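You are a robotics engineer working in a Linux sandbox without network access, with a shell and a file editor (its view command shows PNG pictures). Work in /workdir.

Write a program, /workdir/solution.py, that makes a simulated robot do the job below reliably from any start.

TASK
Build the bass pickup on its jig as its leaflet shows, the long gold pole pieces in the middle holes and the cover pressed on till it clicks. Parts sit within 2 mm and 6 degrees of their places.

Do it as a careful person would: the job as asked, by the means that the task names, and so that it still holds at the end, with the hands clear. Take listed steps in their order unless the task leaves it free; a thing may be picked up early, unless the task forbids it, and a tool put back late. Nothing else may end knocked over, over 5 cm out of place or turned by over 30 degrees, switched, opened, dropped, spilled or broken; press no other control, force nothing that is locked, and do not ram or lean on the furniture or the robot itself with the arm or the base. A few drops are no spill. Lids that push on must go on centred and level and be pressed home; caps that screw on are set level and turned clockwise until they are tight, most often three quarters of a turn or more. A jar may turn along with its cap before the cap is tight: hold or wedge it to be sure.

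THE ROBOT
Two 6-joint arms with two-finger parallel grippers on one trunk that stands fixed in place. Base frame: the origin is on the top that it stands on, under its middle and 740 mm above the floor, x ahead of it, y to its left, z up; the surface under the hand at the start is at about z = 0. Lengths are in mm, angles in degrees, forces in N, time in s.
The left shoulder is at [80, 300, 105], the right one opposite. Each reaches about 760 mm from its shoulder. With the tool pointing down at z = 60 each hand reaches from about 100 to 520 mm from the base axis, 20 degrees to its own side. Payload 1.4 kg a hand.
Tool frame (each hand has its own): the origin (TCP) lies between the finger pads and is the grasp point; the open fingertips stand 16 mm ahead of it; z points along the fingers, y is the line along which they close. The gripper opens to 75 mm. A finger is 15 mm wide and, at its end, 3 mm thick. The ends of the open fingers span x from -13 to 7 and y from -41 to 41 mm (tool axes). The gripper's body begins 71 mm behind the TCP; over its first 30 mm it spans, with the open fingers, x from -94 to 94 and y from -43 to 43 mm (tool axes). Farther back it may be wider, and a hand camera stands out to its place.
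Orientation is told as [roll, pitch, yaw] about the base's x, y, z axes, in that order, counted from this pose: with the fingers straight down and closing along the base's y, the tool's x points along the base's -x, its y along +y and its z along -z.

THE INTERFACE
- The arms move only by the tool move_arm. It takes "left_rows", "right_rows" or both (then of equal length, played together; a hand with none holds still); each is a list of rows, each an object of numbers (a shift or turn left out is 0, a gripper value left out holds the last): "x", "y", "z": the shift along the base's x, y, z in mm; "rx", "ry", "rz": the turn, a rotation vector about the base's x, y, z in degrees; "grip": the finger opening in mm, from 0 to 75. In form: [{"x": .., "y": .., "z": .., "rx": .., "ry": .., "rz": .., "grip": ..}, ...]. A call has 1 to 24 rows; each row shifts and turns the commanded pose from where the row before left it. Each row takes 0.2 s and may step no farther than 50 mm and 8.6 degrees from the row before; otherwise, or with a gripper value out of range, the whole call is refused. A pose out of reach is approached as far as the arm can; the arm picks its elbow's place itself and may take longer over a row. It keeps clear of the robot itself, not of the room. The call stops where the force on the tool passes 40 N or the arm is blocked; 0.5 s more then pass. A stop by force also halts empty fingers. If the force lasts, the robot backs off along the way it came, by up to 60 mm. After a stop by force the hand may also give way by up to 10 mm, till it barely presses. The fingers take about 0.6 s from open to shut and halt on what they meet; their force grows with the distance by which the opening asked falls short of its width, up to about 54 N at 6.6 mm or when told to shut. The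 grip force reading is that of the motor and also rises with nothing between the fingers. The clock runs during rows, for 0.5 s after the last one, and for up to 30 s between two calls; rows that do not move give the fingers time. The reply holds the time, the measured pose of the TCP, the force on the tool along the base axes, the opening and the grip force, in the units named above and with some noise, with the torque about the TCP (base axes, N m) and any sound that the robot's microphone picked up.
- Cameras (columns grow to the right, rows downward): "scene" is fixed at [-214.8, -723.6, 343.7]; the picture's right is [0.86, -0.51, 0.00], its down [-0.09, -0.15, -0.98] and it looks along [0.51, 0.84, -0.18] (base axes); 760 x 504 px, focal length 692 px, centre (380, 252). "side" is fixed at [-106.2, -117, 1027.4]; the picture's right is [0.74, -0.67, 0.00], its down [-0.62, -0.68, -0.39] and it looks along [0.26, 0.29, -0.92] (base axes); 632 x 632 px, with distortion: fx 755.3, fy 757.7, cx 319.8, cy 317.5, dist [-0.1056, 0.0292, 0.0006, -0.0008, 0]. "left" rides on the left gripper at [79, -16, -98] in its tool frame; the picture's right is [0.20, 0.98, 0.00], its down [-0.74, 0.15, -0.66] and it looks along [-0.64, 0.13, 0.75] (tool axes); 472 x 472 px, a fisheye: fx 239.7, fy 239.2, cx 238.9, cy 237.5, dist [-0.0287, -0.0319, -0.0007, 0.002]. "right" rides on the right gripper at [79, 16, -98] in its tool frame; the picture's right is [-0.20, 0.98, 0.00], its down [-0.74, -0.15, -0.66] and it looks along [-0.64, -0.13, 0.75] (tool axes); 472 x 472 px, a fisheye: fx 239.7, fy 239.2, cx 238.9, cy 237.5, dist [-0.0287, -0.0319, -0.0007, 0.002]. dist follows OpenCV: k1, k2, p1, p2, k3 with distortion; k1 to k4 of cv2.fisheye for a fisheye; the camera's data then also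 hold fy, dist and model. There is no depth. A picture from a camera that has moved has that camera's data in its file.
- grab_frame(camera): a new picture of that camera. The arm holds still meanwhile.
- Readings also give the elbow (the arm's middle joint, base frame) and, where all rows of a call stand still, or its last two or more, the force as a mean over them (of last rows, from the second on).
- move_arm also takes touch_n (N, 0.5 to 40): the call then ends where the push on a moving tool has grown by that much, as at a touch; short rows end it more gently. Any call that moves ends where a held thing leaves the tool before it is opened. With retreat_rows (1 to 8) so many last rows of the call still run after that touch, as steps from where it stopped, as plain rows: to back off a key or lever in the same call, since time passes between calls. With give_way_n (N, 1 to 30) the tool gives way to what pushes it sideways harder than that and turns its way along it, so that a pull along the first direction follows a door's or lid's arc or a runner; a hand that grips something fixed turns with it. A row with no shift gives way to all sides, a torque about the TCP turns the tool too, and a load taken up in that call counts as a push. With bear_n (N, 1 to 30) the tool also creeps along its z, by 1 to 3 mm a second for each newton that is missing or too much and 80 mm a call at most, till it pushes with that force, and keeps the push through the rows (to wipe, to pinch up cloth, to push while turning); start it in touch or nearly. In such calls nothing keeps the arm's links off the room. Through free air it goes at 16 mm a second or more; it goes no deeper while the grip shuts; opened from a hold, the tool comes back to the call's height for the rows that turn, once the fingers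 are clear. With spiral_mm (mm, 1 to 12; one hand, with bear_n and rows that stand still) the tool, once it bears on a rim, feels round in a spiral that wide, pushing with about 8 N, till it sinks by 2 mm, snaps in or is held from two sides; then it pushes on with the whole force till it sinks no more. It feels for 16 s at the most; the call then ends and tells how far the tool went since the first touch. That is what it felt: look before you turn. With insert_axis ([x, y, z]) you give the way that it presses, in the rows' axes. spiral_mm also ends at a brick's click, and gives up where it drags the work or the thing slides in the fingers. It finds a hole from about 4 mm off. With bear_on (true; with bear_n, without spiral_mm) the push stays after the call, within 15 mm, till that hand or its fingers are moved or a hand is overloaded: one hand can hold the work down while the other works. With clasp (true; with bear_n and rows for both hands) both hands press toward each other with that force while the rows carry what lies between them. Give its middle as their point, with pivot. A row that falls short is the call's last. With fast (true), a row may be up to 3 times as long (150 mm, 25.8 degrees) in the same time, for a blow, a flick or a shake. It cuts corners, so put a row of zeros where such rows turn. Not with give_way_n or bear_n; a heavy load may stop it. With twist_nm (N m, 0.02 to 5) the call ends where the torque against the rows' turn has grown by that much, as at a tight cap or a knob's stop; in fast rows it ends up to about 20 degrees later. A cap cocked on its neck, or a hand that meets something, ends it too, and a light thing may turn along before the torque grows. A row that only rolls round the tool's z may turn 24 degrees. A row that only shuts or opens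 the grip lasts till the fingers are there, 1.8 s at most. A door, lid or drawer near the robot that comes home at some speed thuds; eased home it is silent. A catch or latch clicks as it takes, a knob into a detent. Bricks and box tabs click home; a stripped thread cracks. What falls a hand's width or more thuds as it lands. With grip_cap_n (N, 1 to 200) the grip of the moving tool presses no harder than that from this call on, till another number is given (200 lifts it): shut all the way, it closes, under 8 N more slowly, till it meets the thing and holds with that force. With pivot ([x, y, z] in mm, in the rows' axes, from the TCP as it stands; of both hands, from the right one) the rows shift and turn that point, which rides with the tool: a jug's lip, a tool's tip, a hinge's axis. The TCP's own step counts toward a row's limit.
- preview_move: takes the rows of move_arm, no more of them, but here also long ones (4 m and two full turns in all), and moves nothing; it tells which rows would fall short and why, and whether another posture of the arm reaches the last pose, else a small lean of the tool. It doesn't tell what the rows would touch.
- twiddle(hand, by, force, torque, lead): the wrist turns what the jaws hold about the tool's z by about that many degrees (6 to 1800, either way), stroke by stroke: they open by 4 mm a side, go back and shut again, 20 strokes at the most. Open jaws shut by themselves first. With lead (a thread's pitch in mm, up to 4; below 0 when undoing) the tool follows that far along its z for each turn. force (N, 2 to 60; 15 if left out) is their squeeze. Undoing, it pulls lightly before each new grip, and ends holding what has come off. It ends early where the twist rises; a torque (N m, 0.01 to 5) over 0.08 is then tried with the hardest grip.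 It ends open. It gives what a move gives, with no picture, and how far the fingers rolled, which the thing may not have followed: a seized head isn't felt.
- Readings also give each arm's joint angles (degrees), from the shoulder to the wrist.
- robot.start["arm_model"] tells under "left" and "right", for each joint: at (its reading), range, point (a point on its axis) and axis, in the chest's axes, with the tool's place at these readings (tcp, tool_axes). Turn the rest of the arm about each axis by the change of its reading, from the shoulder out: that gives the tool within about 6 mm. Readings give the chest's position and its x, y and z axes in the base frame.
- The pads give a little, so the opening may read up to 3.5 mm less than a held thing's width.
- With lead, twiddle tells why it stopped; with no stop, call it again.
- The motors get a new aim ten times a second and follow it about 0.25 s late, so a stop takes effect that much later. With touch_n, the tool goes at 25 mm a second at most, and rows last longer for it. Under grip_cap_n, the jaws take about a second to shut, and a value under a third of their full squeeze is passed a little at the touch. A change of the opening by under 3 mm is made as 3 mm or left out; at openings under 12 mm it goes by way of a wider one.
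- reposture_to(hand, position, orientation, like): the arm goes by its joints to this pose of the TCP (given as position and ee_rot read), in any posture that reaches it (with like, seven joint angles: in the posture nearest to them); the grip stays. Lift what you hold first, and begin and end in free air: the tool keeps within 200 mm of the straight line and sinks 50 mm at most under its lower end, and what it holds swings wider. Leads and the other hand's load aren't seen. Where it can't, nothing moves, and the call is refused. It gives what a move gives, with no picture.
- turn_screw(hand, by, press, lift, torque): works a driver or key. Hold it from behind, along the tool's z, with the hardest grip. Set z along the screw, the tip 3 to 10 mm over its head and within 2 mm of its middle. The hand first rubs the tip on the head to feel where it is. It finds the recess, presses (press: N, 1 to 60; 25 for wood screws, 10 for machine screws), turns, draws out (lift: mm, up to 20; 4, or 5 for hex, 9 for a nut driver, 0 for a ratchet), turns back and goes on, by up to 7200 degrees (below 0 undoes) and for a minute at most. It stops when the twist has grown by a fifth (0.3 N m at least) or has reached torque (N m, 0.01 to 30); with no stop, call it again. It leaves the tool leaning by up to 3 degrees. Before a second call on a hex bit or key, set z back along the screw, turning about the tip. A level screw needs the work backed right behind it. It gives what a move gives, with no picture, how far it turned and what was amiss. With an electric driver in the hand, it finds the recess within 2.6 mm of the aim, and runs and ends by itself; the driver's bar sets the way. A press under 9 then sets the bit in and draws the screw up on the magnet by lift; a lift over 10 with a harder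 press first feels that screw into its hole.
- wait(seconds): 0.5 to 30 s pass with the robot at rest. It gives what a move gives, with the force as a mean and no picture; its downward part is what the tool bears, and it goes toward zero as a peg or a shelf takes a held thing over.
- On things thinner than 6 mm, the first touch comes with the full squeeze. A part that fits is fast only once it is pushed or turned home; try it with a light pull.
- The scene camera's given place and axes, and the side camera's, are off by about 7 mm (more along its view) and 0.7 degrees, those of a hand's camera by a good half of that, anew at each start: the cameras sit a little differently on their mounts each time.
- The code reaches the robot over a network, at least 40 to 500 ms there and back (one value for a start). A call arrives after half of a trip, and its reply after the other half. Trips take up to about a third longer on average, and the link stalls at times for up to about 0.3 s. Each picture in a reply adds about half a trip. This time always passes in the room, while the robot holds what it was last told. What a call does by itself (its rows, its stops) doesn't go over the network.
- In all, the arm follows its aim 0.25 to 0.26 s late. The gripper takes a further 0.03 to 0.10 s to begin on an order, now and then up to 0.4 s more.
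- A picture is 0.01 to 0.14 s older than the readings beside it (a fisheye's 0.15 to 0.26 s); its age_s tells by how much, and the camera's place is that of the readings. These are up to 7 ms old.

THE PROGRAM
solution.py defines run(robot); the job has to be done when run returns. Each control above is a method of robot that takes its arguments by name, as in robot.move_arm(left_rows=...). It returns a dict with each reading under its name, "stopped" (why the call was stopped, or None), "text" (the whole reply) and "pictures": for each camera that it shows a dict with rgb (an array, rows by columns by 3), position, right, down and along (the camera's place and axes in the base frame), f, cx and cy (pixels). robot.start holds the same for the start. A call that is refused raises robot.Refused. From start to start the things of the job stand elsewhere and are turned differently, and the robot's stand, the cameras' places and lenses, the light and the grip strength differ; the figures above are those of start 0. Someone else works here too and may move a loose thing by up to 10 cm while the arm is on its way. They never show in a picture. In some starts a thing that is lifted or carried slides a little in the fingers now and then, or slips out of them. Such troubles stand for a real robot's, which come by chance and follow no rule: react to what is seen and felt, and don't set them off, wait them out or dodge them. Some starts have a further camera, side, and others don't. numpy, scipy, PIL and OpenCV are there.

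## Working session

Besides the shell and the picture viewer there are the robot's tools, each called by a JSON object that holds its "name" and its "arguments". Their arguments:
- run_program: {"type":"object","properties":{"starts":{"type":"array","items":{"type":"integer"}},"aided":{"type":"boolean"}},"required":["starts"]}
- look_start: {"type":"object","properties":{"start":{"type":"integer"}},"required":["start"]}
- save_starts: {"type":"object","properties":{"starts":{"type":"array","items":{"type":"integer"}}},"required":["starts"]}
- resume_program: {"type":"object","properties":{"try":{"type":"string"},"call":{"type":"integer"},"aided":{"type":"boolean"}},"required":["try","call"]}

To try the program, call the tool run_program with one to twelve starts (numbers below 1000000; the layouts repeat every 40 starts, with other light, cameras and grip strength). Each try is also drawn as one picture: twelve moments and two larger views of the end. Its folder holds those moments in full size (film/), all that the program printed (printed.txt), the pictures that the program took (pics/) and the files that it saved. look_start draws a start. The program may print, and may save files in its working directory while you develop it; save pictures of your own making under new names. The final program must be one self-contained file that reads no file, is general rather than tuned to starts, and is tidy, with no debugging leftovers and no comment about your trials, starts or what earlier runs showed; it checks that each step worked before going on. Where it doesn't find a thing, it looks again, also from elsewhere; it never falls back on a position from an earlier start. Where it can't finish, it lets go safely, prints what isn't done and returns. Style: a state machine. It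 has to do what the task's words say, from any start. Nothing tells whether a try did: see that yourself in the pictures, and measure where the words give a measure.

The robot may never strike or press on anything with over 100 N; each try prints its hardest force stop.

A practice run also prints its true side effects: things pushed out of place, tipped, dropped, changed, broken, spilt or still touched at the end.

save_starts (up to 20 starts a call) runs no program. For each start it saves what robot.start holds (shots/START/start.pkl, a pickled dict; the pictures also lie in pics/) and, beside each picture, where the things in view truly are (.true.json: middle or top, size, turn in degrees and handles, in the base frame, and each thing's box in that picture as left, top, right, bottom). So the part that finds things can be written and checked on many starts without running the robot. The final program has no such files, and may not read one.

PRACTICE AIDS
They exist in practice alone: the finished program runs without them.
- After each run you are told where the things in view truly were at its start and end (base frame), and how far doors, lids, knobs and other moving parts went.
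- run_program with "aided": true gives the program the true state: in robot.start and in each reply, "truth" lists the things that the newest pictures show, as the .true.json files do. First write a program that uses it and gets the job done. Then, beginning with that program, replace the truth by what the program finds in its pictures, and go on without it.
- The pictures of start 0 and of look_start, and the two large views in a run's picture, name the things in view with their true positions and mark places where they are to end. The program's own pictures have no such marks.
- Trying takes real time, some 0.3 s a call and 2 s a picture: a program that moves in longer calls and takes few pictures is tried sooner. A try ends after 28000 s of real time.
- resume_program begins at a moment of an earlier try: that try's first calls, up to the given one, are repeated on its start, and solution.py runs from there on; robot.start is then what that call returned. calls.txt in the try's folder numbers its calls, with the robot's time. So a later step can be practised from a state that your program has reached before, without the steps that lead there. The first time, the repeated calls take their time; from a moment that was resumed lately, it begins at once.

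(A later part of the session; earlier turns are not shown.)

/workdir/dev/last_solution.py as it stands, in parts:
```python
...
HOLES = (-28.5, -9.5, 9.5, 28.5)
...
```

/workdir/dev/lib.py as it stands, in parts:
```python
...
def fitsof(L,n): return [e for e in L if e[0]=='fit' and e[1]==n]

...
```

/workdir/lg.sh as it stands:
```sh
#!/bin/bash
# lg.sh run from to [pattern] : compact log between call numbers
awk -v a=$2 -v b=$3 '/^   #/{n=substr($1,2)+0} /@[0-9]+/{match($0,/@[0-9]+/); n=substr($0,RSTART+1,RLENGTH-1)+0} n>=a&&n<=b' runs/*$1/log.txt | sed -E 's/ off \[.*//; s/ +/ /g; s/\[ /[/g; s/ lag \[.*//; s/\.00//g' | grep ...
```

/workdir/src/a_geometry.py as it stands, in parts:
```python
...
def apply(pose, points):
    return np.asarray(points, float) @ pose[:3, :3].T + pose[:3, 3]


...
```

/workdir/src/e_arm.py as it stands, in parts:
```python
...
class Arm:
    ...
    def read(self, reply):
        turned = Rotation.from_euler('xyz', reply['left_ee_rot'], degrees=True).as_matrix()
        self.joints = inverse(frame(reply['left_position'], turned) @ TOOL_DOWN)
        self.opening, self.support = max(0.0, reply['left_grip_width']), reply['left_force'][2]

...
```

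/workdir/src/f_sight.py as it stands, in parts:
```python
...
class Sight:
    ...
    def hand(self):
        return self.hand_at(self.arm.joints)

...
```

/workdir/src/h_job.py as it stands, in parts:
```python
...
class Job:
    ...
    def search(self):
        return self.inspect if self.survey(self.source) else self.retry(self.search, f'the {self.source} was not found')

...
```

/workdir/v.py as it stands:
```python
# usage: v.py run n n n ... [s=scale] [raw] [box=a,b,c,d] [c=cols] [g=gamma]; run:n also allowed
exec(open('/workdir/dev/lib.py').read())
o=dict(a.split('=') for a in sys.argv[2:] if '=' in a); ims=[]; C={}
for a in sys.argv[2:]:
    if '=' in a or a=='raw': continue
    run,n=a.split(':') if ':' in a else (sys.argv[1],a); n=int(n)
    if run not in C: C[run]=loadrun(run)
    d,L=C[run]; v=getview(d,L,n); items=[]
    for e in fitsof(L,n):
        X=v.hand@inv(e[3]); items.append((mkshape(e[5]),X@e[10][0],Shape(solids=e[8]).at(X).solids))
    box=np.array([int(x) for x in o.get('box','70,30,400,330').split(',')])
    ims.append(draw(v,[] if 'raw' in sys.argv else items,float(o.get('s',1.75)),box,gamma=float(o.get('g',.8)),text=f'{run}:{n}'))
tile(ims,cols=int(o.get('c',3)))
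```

```bash
cd /workdir && grep -n 'STATE approach 5' runs/023_start31/log.txt | head -2; ./lg.sh 023_start31 130 200 | awk '/STATE approach 5/{p=1} p' | head -90
```

```text
391:STATE approach 5 off [ 0.02  0.64  0.32  3.57 -2.76  2.85]
STATE approach 5
 #170 t325 move n2 [272.3, 65.5, 99.1] F [0.1, 0.9, -3.5] g 22.7 0.1 
 >plan after 1 ('cost 6.1', False, array([0, 0, 12]), array([0, -0, 0]))
 #172 t330 move n22 [283.5, -78.8, 60.0] F [-2.6, 7.3, -1.5] g 22.7 0.0 
 arrive q [60 48 51 77 93 7] miss [0.18 0.47 0.30 -0.02 0.20 -0.21]
 fit@173 sight_source d [-0.16 0.88 -1.28 1.07 -0.17 -0.19] sup 0.72 col 0.94 seen 0.71
 >approach error [-0.87 1 9.02 1.90 -2.43 -0.17]
 #174 t335 move n18 [285.5, -79.0, 54.1] F [1.6, -0.1, 3.3] g 22.7 0.2 
 arrive q [59 44 59 70 91 6] miss [-0.09 -0.15 -0.34 0.27 -0.12 0.08]
 fit@175 sight_source d [0.38 0.04 -0.23 -0.36 -0.07 0.17] sup 0.70 col 0.91 seen 0.72
 >approach error [0.69 -0.61 2.57 -0.43 0.43 -0.01]
STATE take 5
 #176 t338 move n8 [285.8, -80.6, 39.0] F [0.3, 1.3, 2.7] g 22.7 0.0 
 #177 t339 move n2 [285.9, -80.8, 38.6] F [4.2, -3.7, 6.7] g 7.9 53.7 
 fit@178 sight_source d [-0.02 0.15 0.68 -0.18 -0.35 -0.12] sup 0.77 col 0.91 seen 0.60
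 #179 t342 move n8 [286.8, -81.4, 54.7] F [1.1, 0.2, -3.7] g 7.9 53.8 
STATE align 5
 #180 t344 move n6 [287.5, -81.8, 114.6] F [-1.2, 4.1, -4.2] g 7.9 53.6 
 #181 t349 move n20 [252.8, 126.0, 92.1] F [0.3, 1.5, 2.7] g 7.9 53.9 
 arrive q [38 -0 112 62 93 34] miss [0.54 -0.50 -0.35 0.32 0.72 0.74]
 fit@182 sight_held d [0.22 0.02 0.40 -0 0.02 -0] sup 0.82 col 1 seen 0.42
 fit@182 sight_jig d [-2.46 -3.20 -1.83 -0.70 1.01 0.12] sup 0.95 col 0.97 seen 0.90
 fit@182 sight_jig d [0.05 0.15 0 -0 -0 0.08] sup 0.85 col 1 seen 0.98
 >align error [3.16 -2.02 12.70 3.16 -2.02 12.70 1.72]
 #183 t352 move n11 [249.9, 127.3, 78.7] F [1.5, 1.0, 3.2] g 7.9 54.0 
 arrive q [39 1 114 61 94 35] miss [0.02 0.10 -0.05 0.06 -0.26 -0.24]
 fit@184 sight_held d [0.10 -0.01 -0.08 0 -0.17 0] sup 0.64 col 1 seen 0.42
 fit@184 sight_jig d [0.16 -1.18 -0.44 -0.19 0.54 0.04] sup 0.95 col 1 seen 0.85
 fit@184 sight_jig d [0.04 0.07 0 -0 -0 0.03] sup 0.86 col 1 seen 0.87
 >align error [-0.08 -0.28 -0.27 -0.08 -0.28 -0.27 0.21]
STATE insert 5
 #185 t355 move n8 [249.1, 127.5, 73.9] F [4.3, -0.3, 13.6] g 7.9 54.3 
 fit@186 sight_held d [0.10 -0.01 -0.06 0 -0.05 -0] sup 0.55 col 1 seen 0.42
 fit@186 sight_jig d [0.73 -0.55 -0.67 0.10 0.42 0.04] sup 0.94 col 1 seen 0.85
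 fit@186 sight_jig d [0.03 0.04 0 -0 -0 0.05] sup 0.86 col 1 seen 0.85
 >insert error [-0.78 0.13 14.48 -0.78 0.13 14.48]
RETRY 5 the silver pole did not go in
STATE recover 5
 #187 t357 move n6 [249.4, 127.8, 95.0] F [1.3, 1.5, -4.2] g 7.9 54.0 
STATE align 5
 #188 t360 move n13 [250.5, 129.0, 85.6] F [-0.1, 0.6, 3.5] g 7.9 54.1 
 arrive q [38 0 112 62 93 35] miss [0.06 -0.04 0.28 -0.33 0.25 0.33]
 fit@189 sight_held d [0.11 0 0.17 0 0.08 -0] sup 0.73 col 1 seen 0.42
 fit@189 sight_jig d [0.51 -0.07 0.07 0.03 0.36 0.04] sup 0.95 col 0.96 seen 0.87
 fit@189 sight_jig d [0.02 0.02 0 -0 -0 -0] sup 0.89 col 1 seen 0.93
 >align error [0.61 1.07 6.73 0.61 1.07 6.73 0.25]
 #190 t364 move n12 [249.3, 127.4, 78.9] F [1.3, 1.8, 2.8] g 7.9 54.1 
 arrive q [39 1 114 61 94 35] miss [0.23 0.09 -0.10 0.18 0.12 -0]
 fit@191 sight_held d [0.07 -0.01 -0.11 0 -0.08 -0] sup 0.59 col 1 seen 0.42
 fit@191 sight_jig d [0.94 -0.32 0.16 0.15 0.21 -0.01] sup 0.92 col 1 seen 0.85
 fit@191 sight_jig d [0.01 0.01 0 -0 -0 0.03] sup 0.86 col 1 seen 0.87
 >align error [-0.28 0.13 -0.01 -0.28 0.13 -0.01 0.31]
STATE insert 5
 #192 t367 move n8 [248.8, 127.7, 74.2] F [3.9, -0.1, 13.1] g 7.9 53.8 
 fit@193 sight_held d [-0.01 -0.01 -0.29 0 -0.18 -0] sup 0.64 col 1 seen 0.42
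 fit@193 sight_jig d [0.66 -0.43 -0.14 0.23 0.16 0.01] sup 0.93 col 1 seen 0.85
 fit@193 sight_jig d [0.01 -0.01 0 -0 -0 -0.01] sup 0.87 col 1 seen 0.85
 >insert error [-0.69 0.25 14.30 -0.69 0.25 14.30]
RETRY 5 the silver pole did not go in
STATE recover 5
 #194 t370 move n6 [248.9, 128.3, 96.5] F [1.4, 0.9, -4.7] g 7.9 54.1 
STATE align 5
 #195 t373 move n13 [249.9, 129.5, 85.7] F [1.1, 0.9, 1.6] g 7.9 53.9 
 arrive q [38 0 112 63 93 35] miss [-0.26 0.19 0.12 0.02 -0.26 -0.06]
 fit@196 sight_held d [0.10 0 0.14 -0 0.04 -0] sup 0.64 col 1 seen 0.42
 fit@196 sight_jig d [0.32 -0.25 0.35 0.08 0.30 0.09] sup 0.93 col 0.96 seen 0.87
 fit@196 sight_jig d [-0 0.02 0 -0 -0 -0.02] sup 0.87 col 1 seen 0.93
 >align error [-0.03 1.31 6.62 -0.03 1.31 6.62 0.61]
 #197 t376 move n12 [250.8, 126.3, 80.6] F [1.0, 1.5, 3.7] g 7.9 54.0 
 arrive q [39 1 114 61 93 35] miss [0.16 -0.05 -0.29 -0.08 0.08 0.05]
 fit@198 sight_held d [0.08 -0 0.07 0 0.04 0] sup 0.59 col 1 seen 0.42
 fit@198 sight_jig d [0.73 -0.37 0.16 0.08 0.15 0.01] sup 0.93 col 0.96 seen 0.87
 fit@198 sight_jig d [-0 0 0 -0 -0 -0.02] sup 0.88 col 1 seen 0.92
 >align error [1.52 -1.31 1.39 1.52 -1.31 1.39 0.34]
 #199 t380 move n12 [249.0, 127.9, 80.1] F [0.8, 1.8, 4.0] g 7.9 54.3 
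 arrive q [39 1 114 61 93 35] miss [-0.03 -0.26 0.03 0.10 -0.13 -0.24]
 fit@200 sight_held d [0.02 -0 -0.17 0 -0.09 -0] sup 0.68 col 1 seen 0.42
 fit@200 sight_jig d [0.68 -0.23 0.18 0.05 0.14 0.04] sup 0.93 col 1 seen 0.86
 fit@200 sight_jig d [0.01 -0 0 -0 -0 0.02] sup 0.87 col 1 seen 0.89
 >align error [-0.57 0.20 0.78 -0.57 0.20 0.78 0.22]
STATE insert 5
```

```bash
cd /workdir && ./lg.sh 023_start31 200 290 'insert error|F .*1[0-9]\.[0-9]\] g|RETRY' | head -40; python v.py 023_start31 182 184 186 191 193 200 s=6 box=180,110,280,200 c=3
```

```text
 #201 t383 move n8 [248.5, 128.0, 74.1] F [2.4, -2.0, 14.7] g 7.9 53.5 
 >insert error [-0.71 0.18 14.28 -0.71 0.18 14.28]
RETRY 5 the silver pole did not go in
 #208 t396 move n8 [248.5, 127.5, 74.0] F [4.2, -1.3, 14.7] g 7.9 53.7 
 >insert error [-0.78 0.29 13.97 -0.78 0.29 13.97]
RETRY 5 the silver pole did not go in
 #215 t408 move n8 [248.3, 127.8, 74.0] F [2.5, 0.3, 12.6] g 7.9 54.2 
 >insert error [-0.78 0.36 13.82 -0.78 0.36 13.82]
RETRY 5 the silver pole did not go in
 #226 t428 move n8 [248.9, 126.7, 73.6] F [3.9, 0.3, 12.6] g 7.9 54.0 
 >insert error [-0.27 -0.43 13.57 -0.27 -0.43 13.57]
RETRY 5 the silver pole did not go in
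 #235 t443 move n8 [249.0, 128.0, 74.1] F [3.9, -0.3, 12.4] g 7.9 53.8 
 >insert error [-0.16 0.37 13.78 -0.16 0.37 13.78]
RETRY 5 the silver pole did not go in
 #242 t456 move n8 [248.6, 127.8, 73.7] F [2.1, -0.1, 12.5] g 7.9 54.5 
 >insert error [-0.51 0.83 13.76 -0.51 0.83 13.76]
RETRY 5 the silver pole did not go in
 #255 t479 move n9 [249.3, 127.3, 73.4] F [3.3, -0.2, 14.4] g 7.9 53.8 
 >insert error [-0.02 -0.22 13.63 -0.02 -0.22 13.63]
RETRY 5 the silver pole did not go in
 #268 t503 move n8 [249.7, 127.7, 73.1] F [3.3, -1.0, 13.9] g 7.9 54.3 
 >insert error [0.28 0.39 13.77 0.28 0.39 13.77]
RETRY 5 the silver pole did not go in
```

View /workdir/pics/a.png

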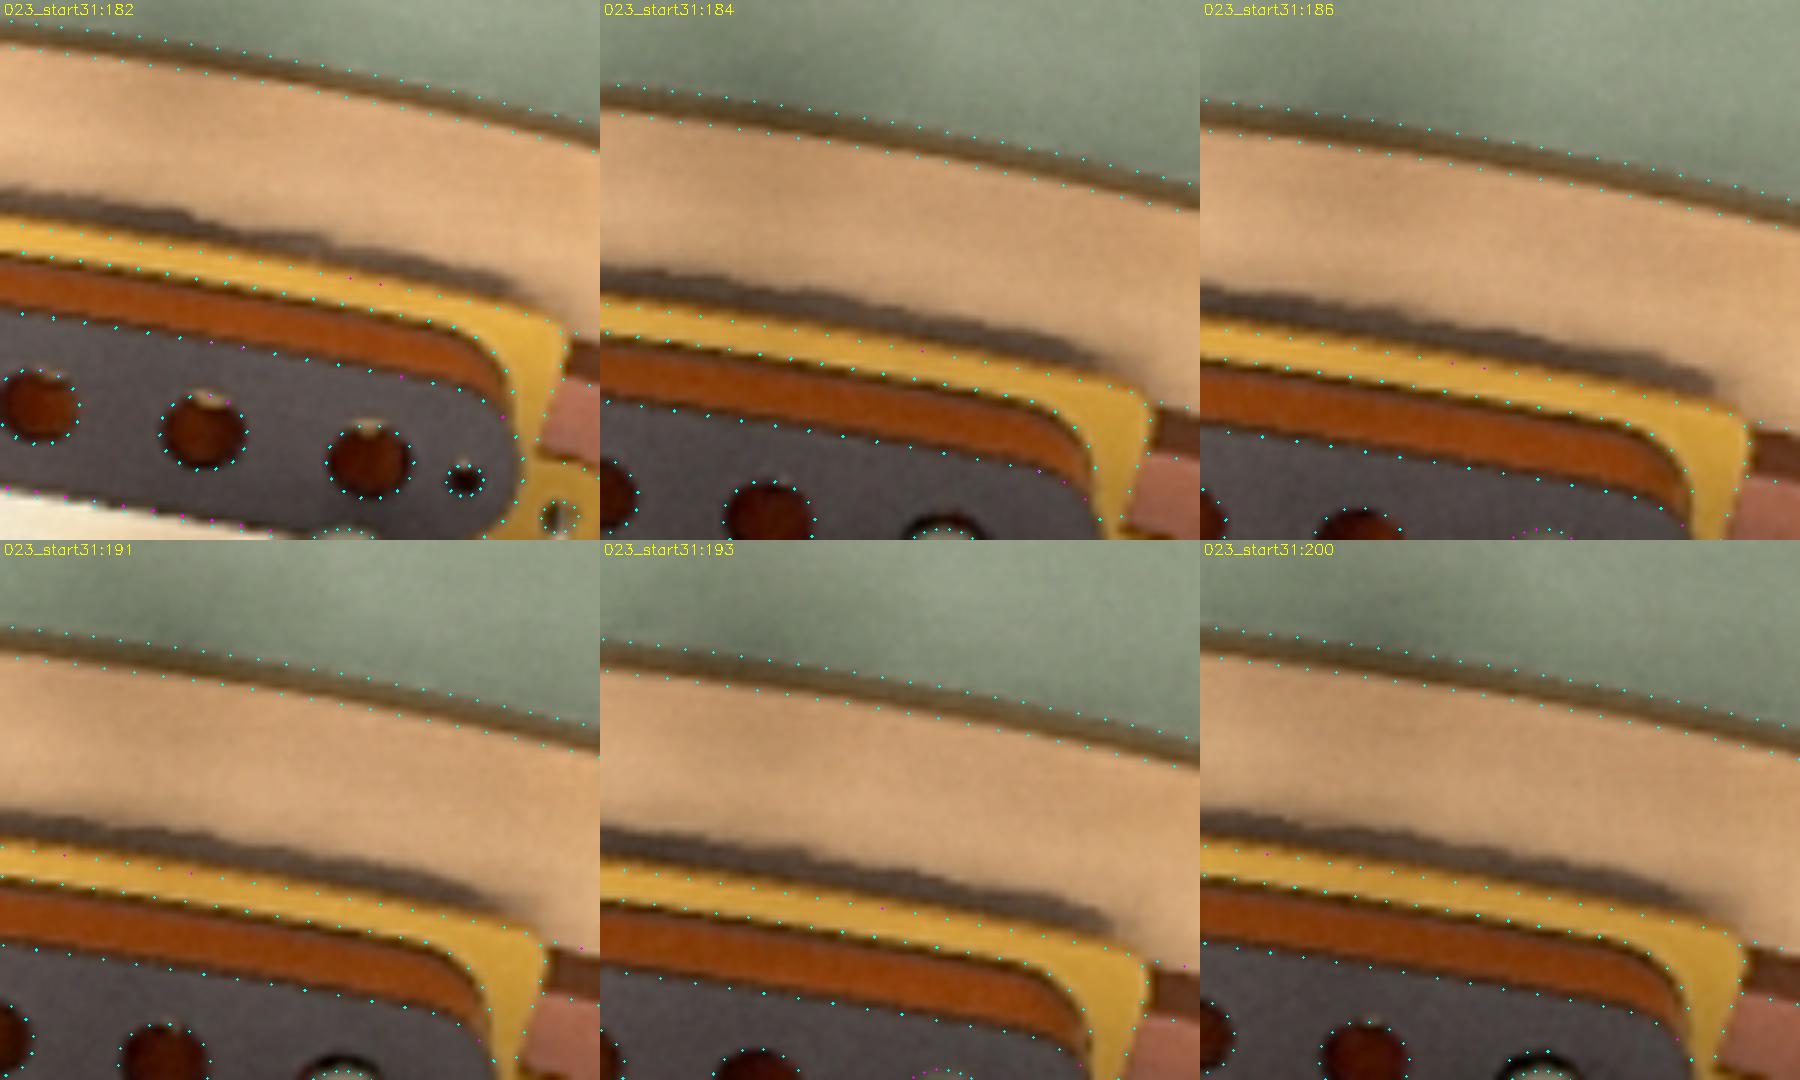

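```bash
cd /workdir && python v.py 023_start31 178 182 184 186 193 269 s=8 box=200,180,275,255 c=3; cp pics/a.png pics/b.png;  python v.py 023_start31 178 182 184 186 193 269 s=8 box=200,180,275,255 c=3 raw
```

```text
(no output)
```

View /workdir/pics/b.png

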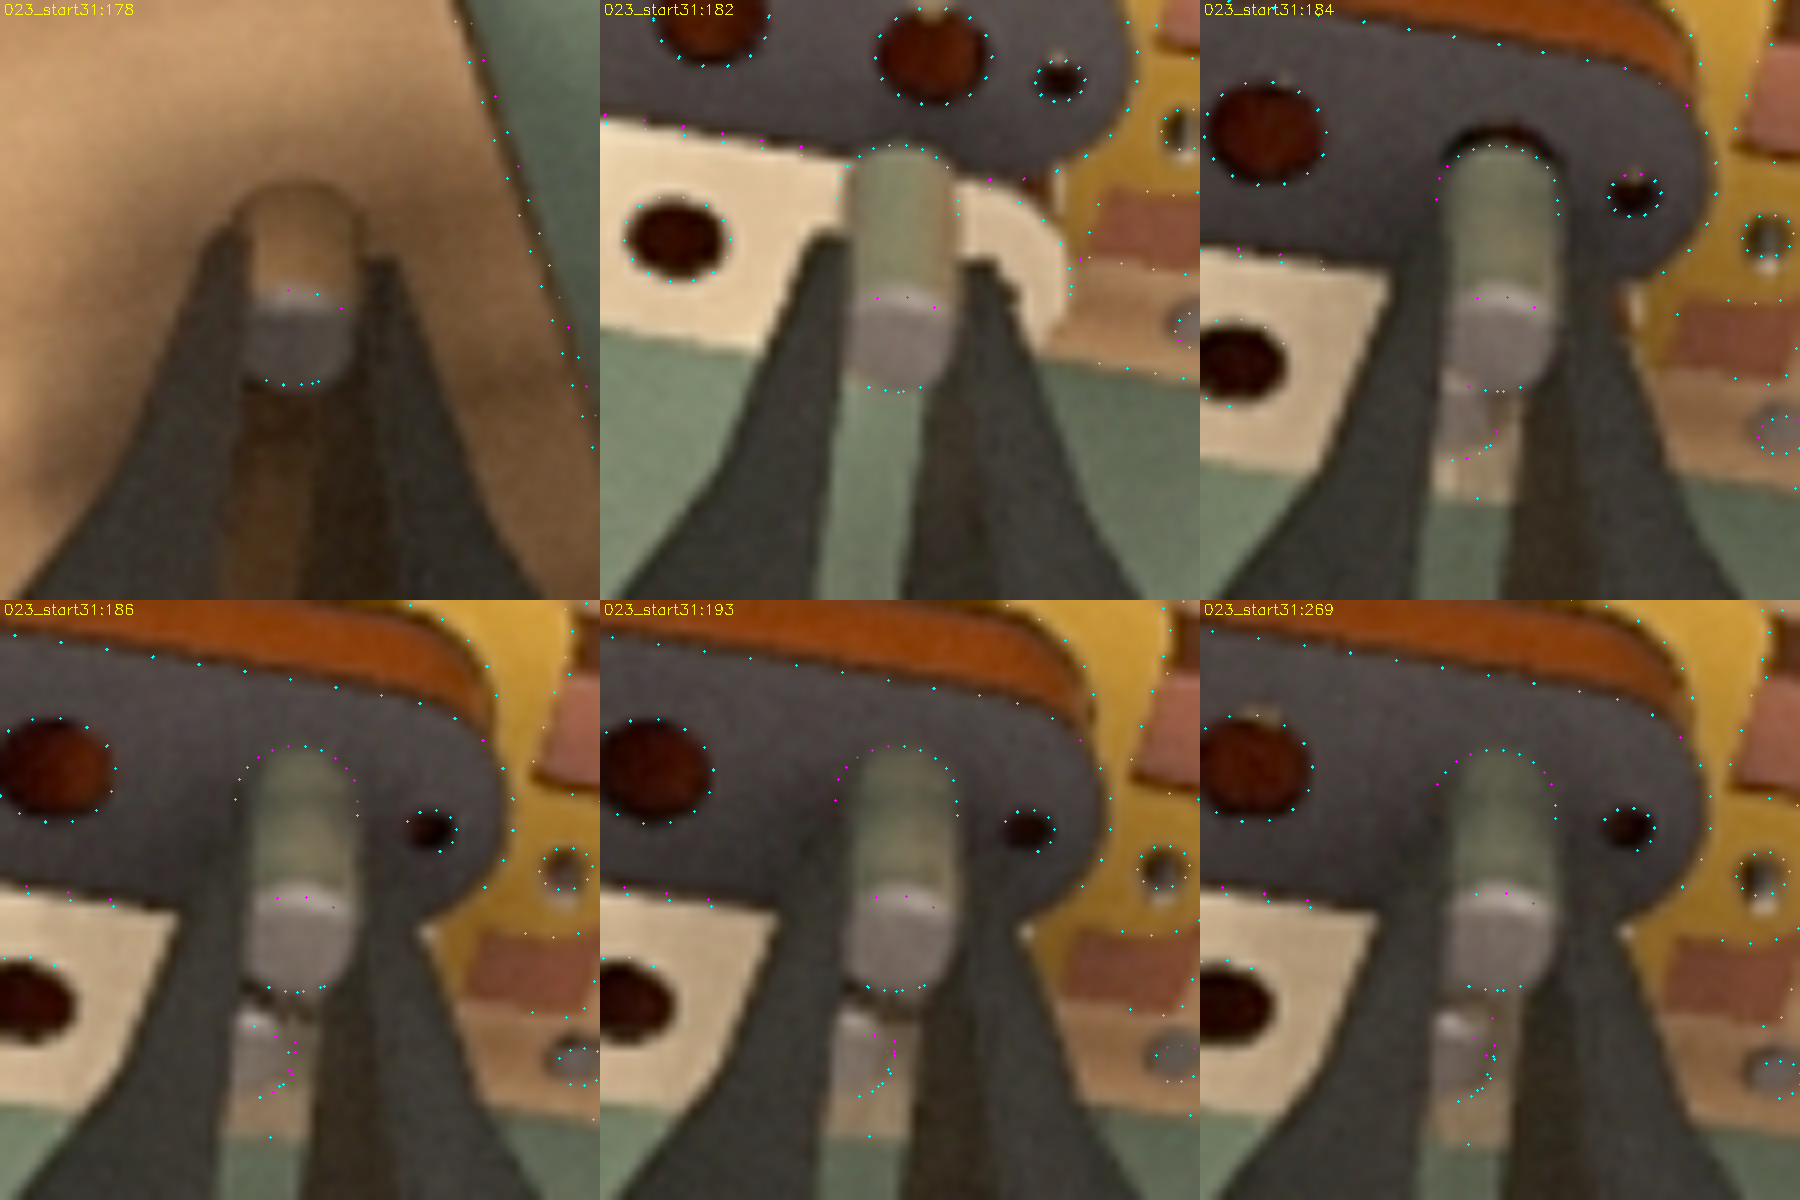

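```bash
cd /workdir && cat > dev/t43.py <<'E'
exec(open('/workdir/dev/lib.py').read())
import re
rows=[]
for d in sorted(glob.glob('/workdir/runs/02[023]_*')+glob.glob('/workdir/runs/016_*')):
    try: L=pickle.load(open(d+'/log.pkl','rb'))
    except Exception: continue
    lines=open(d+'/log.txt').read().split('\n'); step=0; first=set(); F=None
    for l in lines:
        m=re.match(r'STATE (\w+) (\d+)',l)
        if m: st,step=m.group(1),int(m.group(2))
        m=re.search(r'fit@(\d+)',l)
        if m: n=int(m.group(1))
        m=re.search(r' F \[(.*?)\]',l)
        if m: F=[float(x) for x in m.group(1).split(',')]
        if '>align error' in l: ae=np.array(re.findall(r'-?\d+\.\d+',l),float)
        if '>insert error' in l and 3<=step<=10:
            e=np.array(re.findall(r'-?\d+\.\d+',l),float)
            fs=fitsof(L,n); hand=fs[-1][3]; base=fs[-1][10][0]; R=base[:3,:3]
            pole=fs[0][10][0] if fs[0][10][1]>.5 else fs[0][6]
            held=inv(fs[0][3])@pole
            hole=min(HOLES,key=lambda x:norm(apply(base,(x,0,0))[:2]-(hand@held)[:2,3]))
            off=(hand@held)[:3,3]-apply(base,(hole,0,0)); eh=hand[:3,:3].T@(off*(1,1,0))
            rows.append((d.split('/')[-1],step,step not in first,e[2],eh[0],eh[1],F[2],*held[:3,3])); first.add(step)
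np.set_printoptions(precision=1)
ok=[r for r in rows if r[3]<11]; bad=[r for r in rows if r[3]>=11]
print(len(ok),len(bad),'first bad',sum(r[2] for r in bad))
for r in bad:
    if r[2]: print(r[0],r[1],np.array(r[3:]))
A=np.array([r[3:] for r in ok]); print('ok mean',A.mean(0),'sd',A.std(0))
for d in sorted({r[0] for r in ok}):
    A=np.array([r[3:] for r in ok if r[0]==d]); print(d,len(A),A[:,1].round(1),'y',A[:,2].mean().round(1))
E
python dev/t43.py
```

```text
266 46 first bad 29
016_start10 9 [15.3  1.4  0.0 15.2  2.3 -0.0 30.1]
016_start2 9 [15.4  1.0 -1.1 13.8  2.3 -0.0 31.1]
016_start3 4 [ 15.5   0.6   1.2  15.2   5.2   0.0  29.5]
016_start3 5 [ 14.8   0.9   0.6  15.0   2.5   0.0  27.7]
016_start7 4 [14.2  0.7 -0.3 13.6  1.2 -0.0 28.6]
016_start7 7 [15.8  1.5  0.0 15.9  2.7 -0.0 30.9]
020_start14 3 [15.0  0.9  0.3 14.8  2.9 -0.0 28.9]
020_start14 4 [ 15.4   1.5   0.8  13.2   2.8   0.0  28.7]
020_start17 8 [16.1  1.1 -1.1 13.9  2.1 -0.0 29.7]
020_start21 7 [15.6  1.7  0.1 13.6  1.3 -0.0 29.8]
020_start22 5 [15.1  1.1 -1.1 14.0  0.9 -0.0 29.2]
020_start22 6 [15.1  1.7 -0.7 15.1  1.6 -0.0 28.9]
020_start28 10 [15.8  0.5 -0.7 14.5  4.3 -0.0 32.8]
020_start30 6 [ 16.2   1.3   0.0  12.3   1.9   0.0  27.7]
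022_start29 9 [15.5  1.7  0.6 16.4  2.4 -0.0 30.9]
022_start39 7 [15.5  1.5  0.2 17.1  1.2 -0.0 31.3]
022_start57 3 [15.1  1.2  0.7 13.7  3.1 -0.0 28.2]
022_start70 3 [ 15.3   0.9   0.9  14.1   2.4   0.0  28.4]
023_start12 7 [15.6  1.2  1.2 13.1  2.4 -0.0 29.8]
023_start18 6 [15.0  1.3 -0.8 13.1  2.5 -0.1 30.2]
023_start18 10 [16.3  1.2 -0.7 14.4  1.6 -0.0 30.6]
023_start20 8 [16.3  0.0 -1.2 13.3  2.9 -0.0 30.4]
023_start23 3 [15.2  1.2  0.5 13.6  2.2 -0.0 27.6]
023_start23 5 [15.3  1.1 -0.7 15.9  1.3 -0.0 29.0]
023_start23 9 [15.9  1.5 -0.4 17.4  2.0 -0.0 30.9]
023_start27 7 [15.6 -1.2 -0.7 12.2  4.8 -0.0 31.5]
023_start27 9 [ 15.6   1.9   0.4  14.7   1.9   0.0  33.2]
023_start31 5 [14.5  0.8  0.0 13.6  3.5 -0.0 28.8]
023_start35 5 [15.6  0.9  0.4 14.6  1.4 -0.0 27.5]
ok mean [ 5.6 -0.1 -0.0  3.6  2.3 -0.0 29.4] sd [ 1.0  0.3  0.2  1.2  1.3  0.0  1.8]
016_start10 8 [-0.1  0.1 -0.2 -0.3 -0.1 -0.3 -0.5 -0.3] y 0.1
016_start11 8 [-0.4 -0.3  0.1  0.1  0.1  0.3 -0.0  0.6] y -0.1
016_start12 8 [-0.4 -0.1 -0.1  0.0 -0.1  0.0 -0.2 -0.2] y -0.1
016_start2 8 [ 0.5  0.3 -0.0  0.1 -0.2 -0.3 -0.6  0.1] y 0.0
016_start3 8 [-0.3 -0.2  0.5  0.4  0.1  0.5  0.2  0.1] y 0.0
016_start4 8 [-0.0  0.3 -0.0 -0.5  0.1 -0.0  0.1  0.0] y 0.1
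016_start5 8 [-0.3 -0.3  0.0 -0.3  0.3  0.1  0.2  0.0] y -0.2
016_start7 8 [ 0.2 -0.9  0.3  0.0 -0.5 -0.1 -0.4 -0.4] y -0.1
016_start9 8 [-0.2 -0.2 -0.0 -0.2 -0.1 -0.3 -0.4 -0.5] y 0.1
020_start14 8 [-0.8 -0.1  0.0  0.3  0.2  0.1  0.4  0.1] y -0.1
020_start17 8 [-0.4 -0.4 -0.5  0.3 -0.1 -0.4  0.4  0.2] y -0.1
020_start21 8 [-0.1  0.2  0.1  0.4 -0.1 -0.0  0.0  0.0] y -0.2
020_start22 8 [ 0.2 -0.0 -0.2 -0.3  0.3  0.5  0.0  0.1] y 0.2
020_start28 8 [-0.6 -0.2 -0.5 -0.1 -0.7 -0.4  0.3 -0.4] y -0.1
020_start30 8 [-0.4 -0.0  0.1 -0.8 -0.2  0.2 -0.1 -0.0] y 0.1
020_start6 8 [-0.1  0.0  0.6 -0.4  0.6 -0.0  0.6 -0.3] y 0.0
020_start8 8 [-0.2 -0.1  0.3  0.1 -0.1 -0.1 -0.5 -0.3] y -0.1
022_start0 8 [ 0.1  0.3 -0.3 -0.2 -0.3 -0.1 -0.1  0.2] y 0.1
022_start29 8 [-0.1  0.2  0.0 -0.3 -0.1  0.1 -0.2 -0.0] y 0.0
022_start39 8 [-0.2 -0.3  0.1 -0.1 -0.1 -0.1  0.0  0.3] y -0.0
022_start57 8 [-0.3 -0.5  0.4 -0.2  0.1 -0.1  0.2  0.5] y 0.2
022_start70 8 [-0.2 -0.1  0.0 -0.4 -0.4 -0.0 -0.3 -0.1] y -0.1
023_start1 8 [ 0.2  0.3  0.3 -0.2  0.3  0.4  0.3 -0.4] y 0.1
023_start12 8 [ 0.6  0.5  0.2  0.2 -0.4  0.1 -0.0 -0.1] y -0.1
023_start13 8 [ 0.1  0.1  0.7 -0.3 -0.5 -0.1 -0.1  0.4] y -0.1
023_start15 8 [ 0.0 -0.7 -0.3 -0.4 -0.1 -0.3  0.3  0.0] y 0.1
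023_start16 8 [-0.4 -0.1 -0.3 -0.2 -0.2  0.1 -0.4  0.1] y -0.1
023_start18 8 [-0.1  0.2 -0.2 -0.6 -0.2  0.1 -0.3 -0.4] y -0.0
023_start20 8 [-0.1 -0.3  0.1 -0.2  0.6  0.5 -0.2 -0.2] y 0.0
023_start23 8 [-0.1  0.0 -0.4  0.7  0.0  0.1  0.0 -0.1] y -0.2
023_start25 8 [-0.4 -0.6 -0.4 -0.6 -0.2  0.2 -0.4  0.1] y -0.1
023_start27 8 [-0.4 -0.4  0.1 -0.4 -0.6  0.4 -0.4 -0.7] y 0.0
023_start31 2 [-0.6 -0.3] y -0.0
023_start35 8 [-0.1 -0.2 -0.6  0.1  0.1  0.2  0.0 -0.1] y -0.0
```

```bash
cd /workdir && sed -n '183,188p' runs/023_start31/calls.txt | cut -c1-200; cat > solution.py <<'E'
def show(r):
    print(' | '.join(l for l in r['text'].split('\n') if not l.startswith(('right','chest','left_elbow')))[:900])
def run(robot):
    show(robot.start)
    r=robot.move_arm(left_rows=[{'x':0}]*3,bear_n=6,spiral_mm=3); show(r)
    robot.grab_frame(camera='left')
    r=robot.move_arm(left_rows=[{'x':0}]*3); show(r)
    r=robot.move_arm(left_rows=[{'grip':19},{'x':0}]); show(r)
    robot.grab_frame(camera='left')
    r=robot.move_arm(left_rows=[{'z':15},{'z':15},{'x':0}]); show(r)
    robot.grab_frame(camera='left')
E
```

```text
183 352.0 s move_arm
184 352.1 s grab_frame
185 354.8 s move_arm
186 355.0 s grab_frame
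187 357.2 s move_arm
188 360.5 s move_arm
```

{"name": "resume_program", "arguments": {"try": "023_start31", "call": 186}}

```text
start 31: the program ran to its end; ended at 377 s after 7 calls; force stops 0; side effects: none; picture: runs/024_start31/film.png
truly, at the start (base frame, mm): brass baseplate middle [368.0, 147.0, 17.0], turned 111.0 degrees; black coil middle [154.0, 173.0, 8.0], turned -113.0 degrees; cream coil middle [370.0, 258.0, 8.0], turned 20.0 degrees; short silver pole piece middle [274.0, -98.0, 16.0], turned -109.0 degrees; long gold pole piece middle [363.0, -84.0, 17.0], turned -109.0 degrees; long gold pole piece middle [250.0, -45.0, 17.0], turned -109.0 degrees; short silver pole piece middle [312.0, -111.0, 16.0], turned -109.0 degrees; short silver pole piece middle [326.0, -71.0, 16.0], turned -109.0 degrees; long gold pole piece middle [236.0, -85.0, 17.0], turned -109.0 degrees; long gold pole piece middle [350.0, -123.0, 17.0], turned -109.0 degrees; short silver pole piece middle [288.0, -58.0, 16.0], turned -109.0 degrees; blue pickup cover middle [401.0, 51.0, 9.0], turned -85.0 degrees; cream pickup ring middle [385.0, -292.0, 18.0], turned -90.0 degrees; ribbed parts board middle [430.0, -250.0, 7.0], turned -90.0 degrees; cream pickup ring middle [385.0, -208.0, 18.0], turned -90.0 degrees; white pickguard middle [481.0, -248.0, 16.0], turned -90.0 degrees
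truly, at the end (base frame, mm): brass baseplate middle [260.0, 110.0, 35.0], turned 90.0 degrees; black coil middle [247.0, 110.0, 39.0], turned 90.0 degrees; cream coil middle [271.0, 110.0, 39.0], turned -90.0 degrees; short silver pole piece middle [275.0, -99.0, 16.0], turned -109.0 degrees; long gold pole piece middle [365.0, -85.0, 17.0], turned -109.0 degrees; long gold pole piece middle [251.0, -46.0, 17.0], turned -109.0 degrees; short silver pole piece middle [272.0, 82.0, 40.0], turned -135.0 degrees; short silver pole piece middle [271.0, 139.0, 40.0], turned -59.0 degrees; long gold pole piece middle [238.0, -86.0, 17.0], turned -109.0 degrees; long gold pole piece middle [351.0, -125.0, 17.0], turned -109.0 degrees; short silver pole piece middle [254.0, 140.0, 51.0], turned -82.0 degrees; blue pickup cover middle [401.0, 49.0, 9.0], turned -85.0 degrees; cream pickup ring middle [385.0, -292.0, 18.0], turned -90.0 degrees; ribbed parts board middle [430.0, -250.0, 7.0], turned -90.0 degrees; cream pickup ring middle [385.0, -208.0, 18.0], turned -90.0 degrees; white pickguard middle [481.0, -248.0, 16.0], turned -90.0 degrees
taken
time_s: 372.0 | left_position: [250.1, 129.2, 74.2] | left_ee_rot: [-0.2, -6.1, -3.1] | left_force: [-3.1, 2.0, 4.6] | left_mean force: [1.66, 0.0, 9.38] | left_torque: [-0.01, 0.02, -0.06] | left_grip_width: 7.9 | left_gripper_force: 53.8 | left_joint angles: [38.5, 0.5, 0.0, 114.9, 59.5, 93.4, 35.2] | left joints allow a turn about the tool's z of: [160.0, -80.0] | the left tool went since the first touch: [-0.1, -0.1, 0.1]
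time_s: 373.5 | left_position: [250.1, 129.2, 74.2] | left_ee_rot: [-0.2, -6.1, -3.1] | left_force: [-2.7, 1.6, 5.7] | left_mean force: [-3.37, 1.76, 5.61] | left_torque: [0.01, 0.07, -0.04] | left_grip_width: 7.9 | left_gripper_force: 53.5 | left_joint angles: [38.5, 0.5, 0.0, 114.9, 59.5, 93.4, 35.2] | left joints allow a turn about the tool's z of: [160.0, -80.0]
time_s: 375.0 | left_position: [251.1, 128.4, 71.6] | left_ee_rot: [-0.1, -5.9, -3.1] | left_force: [-1.5, -0.6, 3.7] | left_mean force: [-2.05, 0.37, 4.01] | left_torque: [0.05, 0.18, -0.06] | left_grip_width: 19.1 | left_gripper_force: 0.0 | left_joint angles: [38.4, 1.1, 0.0, 115.0, 59.0, 93.3, 35.2] | left joints allow a turn about the tool's z of: [160.0, -80.0]
time_s: 376.6 | left_position: [252.4, 128.0, 89.3] | left_ee_rot: [0.2, -5.6, -3.2] | left_force: [-3.4, 2.2, -2.7] | left_torque: [-0.14, -0.04, 0.0] | left_grip_width: 19.1 | left_gripper_force: 0.0 | left_joint angles: [38.4, 1.1, 0.0, 110.9, 63.5, 93.4, 35.1] | left joints allow a turn about the tool's z of: [160.0, -80.0]
```

```bash
cd /workdir && cat > solution.py <<'E'
def show(r):
    print(' | '.join(l for l in r['text'].split('\n') if l.startswith(('left_pos','left_mean','the left','time','left_ee')))[:500], r['stopped'])
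def tr(r): print([t.get('centre') or t for t in r.get('truth',[]) if ('silver' in t['name'] or 'black' in t['name']) and t['centre'][1]>60])
def run(robot):
    tr(robot.grab_frame(camera='left'))
    r=robot.move_arm(left_rows=[{'x':0}]*3,bear_n=6,spiral_mm=8); show(r)
    tr(robot.grab_frame(camera='left'))
    r=robot.move_arm(left_rows=[{'x':0}]*3); show(r)
E
```

```text
(no output)
```

{"name": "resume_program", "arguments": {"try": "023_start31", "call": 186, "aided": true}}

```text
start 31: the program ran to its end; ended at 366 s after 4 calls; force stops 0; side effects: bp coil0 is still touched; bp pole7 is still touched; picture: runs/025_start31/film.png
truly, at the start (base frame, mm): brass baseplate middle [368.0, 147.0, 17.0], turned 111.0 degrees; black coil middle [154.0, 173.0, 8.0], turned -113.0 degrees; cream coil middle [370.0, 258.0, 8.0], turned 20.0 degrees; short silver pole piece middle [274.0, -98.0, 16.0], turned -109.0 degrees; long gold pole piece middle [363.0, -84.0, 17.0], turned -109.0 degrees; long gold pole piece middle [250.0, -45.0, 17.0], turned -109.0 degrees; short silver pole piece middle [312.0, -111.0, 16.0], turned -109.0 degrees; short silver pole piece middle [326.0, -71.0, 16.0], turned -109.0 degrees; long gold pole piece middle [236.0, -85.0, 17.0], turned -109.0 degrees; long gold pole piece middle [350.0, -123.0, 17.0], turned -109.0 degrees; short silver pole piece middle [288.0, -58.0, 16.0], turned -109.0 degrees; blue pickup cover middle [401.0, 51.0, 9.0], turned -85.0 degrees; cream pickup ring middle [385.0, -292.0, 18.0], turned -90.0 degrees; ribbed parts board middle [430.0, -250.0, 7.0], turned -90.0 degrees; cream pickup ring middle [385.0, -208.0, 18.0], turned -90.0 degrees; white pickguard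 middle [481.0, -248.0, 16.0], turned -90.0 degrees
truly, at the end (base frame, mm): brass baseplate middle [260.0, 111.0, 35.0], turned 90.0 degrees; black coil middle [248.0, 111.0, 39.0], turned 90.0 degrees; cream coil middle [272.0, 110.0, 39.0], turned -90.0 degrees; short silver pole piece middle [275.0, -99.0, 16.0], turned -109.0 degrees; long gold pole piece middle [365.0, -85.0, 17.0], turned -109.0 degrees; long gold pole piece middle [251.0, -46.0, 17.0], turned -109.0 degrees; short silver pole piece middle [272.0, 82.0, 40.0], turned -135.0 degrees; short silver pole piece middle [272.0, 139.0, 40.0], turned -59.0 degrees; long gold pole piece middle [238.0, -86.0, 17.0], turned -109.0 degrees; long gold pole piece middle [351.0, -125.0, 17.0], turned -109.0 degrees; short silver pole piece middle [248.0, 140.0, 45.0], turned -59.0 degrees; blue pickup cover middle [401.0, 49.0, 9.0], turned -85.0 degrees; cream pickup ring middle [385.0, -292.0, 18.0], turned -90.0 degrees; ribbed parts board middle [430.0, -250.0, 7.0], turned -90.0 degrees; cream pickup ring middle [385.0, -208.0, 18.0], turned -90.0 degrees; white pickguard middle [481.0, -248.0, 16.0], turned -90.0 degrees
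[[247.0, 110.0, 39.0], [272.0, 82.0, 40.0], [271.0, 139.0, 40.0], [246.0, 139.0, 56.0]]
time_s: 364.5 | left_position: [252.1, 130.0, 63.9] | left_ee_rot: [-0.5, -5.8, -2.8] | left_mean force: [1.58, -0.67, 8.83] | the left tool went since the first touch: [2.2, 1.2, -10.8] stopped in row 3 (left hand): it sank and bears again, or is held from two sides; the commanded pose is now the measured one
[[248.0, 111.0, 39.0], [272.0, 82.0, 40.0], [272.0, 139.0, 40.0], [248.0, 140.0, 45.0]]
time_s: 366.1 | left_position: [251.9, 129.9, 64.0] | left_ee_rot: [-0.5, -5.8, -2.8] | left_mean force: [-0.09, -0.43, 1.25] None
```

```bash
cd /workdir && for s in 20 31; do echo == $s; grep -B14 -A3 'RETRY 0 the arm' runs/023_start$s/log.txt | sed -E 's/ +/ /g' | cut -c1-260; done; for s in 15 16 23; do echo == $s; grep -B12 'RETRY 1 the fingers' runs/023_start$s/log.txt | sed -E 's/ +/ /g' | cut -c1-160; done
```

```text
== 20
 arrive q [ -4.00 18.00 103.00 56.00 88.00 31.00] miss [-0.24 0.45 -0.47 0.53 -0.26 -0.29]
 fit@19 sight_source d [ 0.05 -0.13 0.11 0.40 -0.05 -0.06] sup 0.89 col 1.00 seen 1.00
 >approach error [ 0.23 -1.02 -0.19 -0.35 -0.61 0.01]
STATE take 0 off [-0.00 -0.03 0.08 3.03 2.39 0.57]
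 #20 t61 move n7 [380.0, 293.2, 27.3] F [-0.7, 1.7, 2.7] g 67.0 0.1 
 #21 t63 move n2 [379.9, 293.1, 27.2] F [-0.6, 2.3, 4.8] g 53.0 56.6 
 fit@22 sight_source d [-0.27 0.49 -0.22 -0.01 0.06 0.07] sup 0.86 col 1.00 seen 0.88
 #23 t66 move n7 [379.4, 293.4, 39.2] F [1.1, 0.7, -5.4] g 53.0 56.0 
STATE align 0 off [-0.00 -0.03 0.08 3.03 2.39 0.57]
 #24 t68 move n6 [379.7, 293.0, 93.9] F [0.2, 0.2, -5.1] g 53.0 56.5 
 fit@25 sight_held d [ 0.02 0.03 -0.02 -0.03 0.08 0.06] sup 0.83 col 1.00 seen 0.89
 fit@25 sight_held d [ 0.02 0.04 -0.03 0.20 0.07 0.02] sup 0.81 col 1.00 seen 0.89
 #26 t71 move n24 [327.4, 238.2, 91.8] F [0.1, 0.2, 0.2] g 0.0 43.3 stopped in row 6 (left hand): the held thing left the tool; the commanded pose is now the measured one stopped in row 6 (left hand): the held thing left the tool; the commanded pose is now the
 arrive q [ 51.00 9.00 111.00 58.00 88.00 -39.00] miss [-41.82 0.42 -8.53 9.79 0.40 54.95]
RETRY 0 the arm was stopped (stopped in row 6 (left hand): the held thing left the tool; the commanded pose is now the measured one)
STATE recover 0 off [-0.00 -0.03 0.08 3.03 2.39 0.57]
 #27 t73 move n2 [327.2, 238.2, 91.8] F [-1.9, 0.1, -1.6] g 67.1 0.1 
STATE search 0 off [-0.00 -0.03 0.08 3.03 2.39 0.57]
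== 31
 arrive q [ 30.00 17.00 102.00 51.00 85.00 -43.00] miss [-0.28 0.44 -0.43 0.69 -0.25 -0.02]
 fit@18 sight_source d [-0.04 0.43 0.22 0.16 -0.08 -0.14] sup 0.91 col 1.00 seen 1.00
 >approach error [ 0.45 0.26 11.34 -0.42 -0.27 0.49]
 #19 t55 move n14 [370.3, 136.6, 38.3] F [0.0, 1.8, 3.7] g 67.0 0.1 
 arrive q [ 30.00 17.00 104.00 49.00 85.00 -43.00] miss [ 0.17 -0.42 0.60 -0.76 0.13 0.12]
 fit@20 sight_source d [-0.02 0.28 -0.15 -0.17 -0.06 0.12] sup 0.93 col 1.00 seen 1.00
 >approach error [ 0.59 -0.10 -0.21 0.27 0.41 -0.25]
STATE take 0 off [-0.00 0.17 0.44 3.70 -2.84 2.54]
 #21 t57 move n7 [370.0, 133.6, 25.3] F [1.2, 0.9, 2.6] g 67.0 0.1 
 #22 t59 move n2 [369.9, 133.6, 25.2] F [-0.1, 1.0, 5.7] g 53.3 54.5 
 fit@23 sight_source d [-0.21 1.13 -0.01 -0.09 0.01 -0.16] sup 0.93 col 0.93 seen 0.89
 #24 t61 move n7 [369.9, 134.6, 37.1] F [1.6, 1.3, -4.8] g 53.3 54.2 
STATE align 0 off [-0.00 0.17 0.44 3.70 -2.84 2.54]
 #25 t64 move n7 [371.1, 134.2, 87.4] F [1.0, 0.5, -0.3] g 0.0 39.4 stopped in row 6 (left hand): the held thing left the tool; the commanded pose is now the measured one stopped in row 6 (left hand): the held thing left the tool; the commanded pose is now the
RETRY 0 the arm was stopped (stopped in row 6 (left hand): the held thing left the tool; the commanded pose is now the measured one)
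STATE recover 0 off [-0.00 0.17 0.44 3.70 -2.84 2.54]
 #26 t65 move n2 [371.2, 134.5, 87.3] F [-0.6, 0.2, -0.5] g 67.3 0.0 
 #27 t67 move n4 [370.5, 134.7, 99.0] F [-0.7, 0.2, -4.6] g 67.3 0.1 
== 15
STATE inspect 1 off [-0.00 0.73 0.07 3.45 -0.57 -1.80]
 #44 t91 move n24 [356.1, 258.6, 112.0] F [0.6, 1.6, 2.8] g 75.0 0.0 
 #45 t92 move n1 [356.0, 258.5, 111.7] F [-0.8, 2.0, 3.4] g 75.0 0.0 
 arrive q [ 8.00 7.00 100.00 64.00 91.00 2.00] miss [ 0.19 0.23 -0.75 0.41 0.28 0.32]
 detect@46 cream coil [339.77 261.22 -2.07 0.15 0.46 43.48] sup 1.00 col 1.00 seen 1.00 d217
 detect@46 cover [401.89 130.68 -2.82 0.09 -0.08 91.12] sup 1.00 col 1.00 seen 0.84 d278
STATE approach 1 off [-0.00 0.50 0.05 3.41 -0.71 -1.81]
 #47 t94 move n2 [355.9, 258.7, 111.5] F [-0.9, 2.2, 3.2] g 36.1 0.1 
 >plan after 1 ('cost 3.6', False, array([ 0.00, 0.00, 9.00]), array([ 0.00, -5.00, 0.00]))
 #49 t101 move n22 [355.3, 261.9, 51.9] F [-1.1, 2.1, 2.3] g 36.1 0.1 
 arrive q [ 4.00 7.00 112.00 53.00 94.00 49.00] miss [-0.24 -0.18 0.61 -0.32 -0.23 -0.43]
 fit@50 sight_source d [ 2.75 -6.05 0.99 0.24 -0.04 -1.43] sup 0.14 col 0.01 seen 0.91
RETRY 1 the fingers did not get over the cream coil
== 16
STATE inspect 1 off [ 0.01 0.43 0.53 1.23 -0.81 0.73]
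 #39 t95 move n24 [363.6, 364.0, 122.9] F [-1.4, 0.5, 2.4] g 75.1 0.1 
 #40 t97 move n5 [365.7, 363.4, 112.8] F [-0.7, 0.7, 4.0] g 75.1 0.1 
 arrive q [-11.00 12.00 94.00 67.00 91.00 -1.00] miss [ 0.21 0.13 -0.63 0.78 0.69 -0.06]
 detect@41 cream coil [358.54 359.17 -4.59 0.08 -0.74 124.26] sup 1.00 col 1.00 seen 1.00 d218
 detect@41 cover [393.39 214.16 -6.12 0.58 0.04 15.90] sup 1.00 col 1.00 seen 1.00 d257
STATE approach 1 off [-0.01 0.01 0.33 1.24 -1.32 1.11]
 #42 t100 move n2 [365.7, 363.5, 110.0] F [-2.2, 0.2, 1.6] g 36.0 0.1 
 >plan after 1 ('cost 6.1', False, array([ 0.00, 0.00, 9.00]), array([ 0.00, -5.00, 0.00]))
 #44 t107 move n23 [368.6, 361.7, 53.3] F [-0.4, 1.4, 3.5] g 36.0 0.0 
 arrive q [ -6.00 12.00 107.00 57.00 87.00 -62.00] miss [ 0.05 0.53 -0.56 0.61 0.22 0.11]
 fit@45 sight_source d [-2.86 -7.68 2.12 0.39 0.29 -0.03] sup 0.24 col 0.01 seen 1.00
RETRY 1 the fingers did not get over the cream coil
== 23
 >check error [ 0.41 0.05 0.16 0.41 0.06 0.11]
STATE search 1 off [-0.01 -0.04 -0.25 -0.52 2.62 0.13]
STATE inspect 1 off [-0.01 -0.04 -0.25 -0.52 2.62 0.13]
 #44 t88 move n24 [326.3, 506.7, 106.7] F [-0.7, 0.9, 3.1] g 74.9 0.1 
 arrive q [-39.00 20.00 84.00 71.00 87.00 -0.00] miss [ 0.09 0.32 -0.58 0.67 -0.28 -0.00]
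 detect@45 cream coil [ 322.16 513.53 1.57 0.02 0.37 59.13] sup 1.00 col 1.00 seen 1.00 d211
STATE approach 1 off [-0.01 0.10 -0.32 -0.53 2.62 0.11]
 #46 t90 move n2 [326.3, 506.4, 106.1] F [-1.4, 0.5, 2.6] g 36.0 0.1 
 >plan after 1 ('cost 1.3', False, array([ 0.00, 0.00, 8.00]), array([ 0.00, -0.00, 0.00]))
 #48 t96 move n19 [326.0, 507.4, 51.3] F [-0.4, 1.0, 2.8] g 36.0 0.1 
 arrive q [-42.00 26.00 90.00 65.00 87.00 17.00] miss [ 0.04 0.22 -0.23 0.13 0.04 0.06]
 fit@49 sight_source d [13.85 0.26 6.61 0.07 -0.72 2.33] sup 0.15 col 0.13 seen 1.00
RETRY 1 the fingers did not get over the cream coil
```

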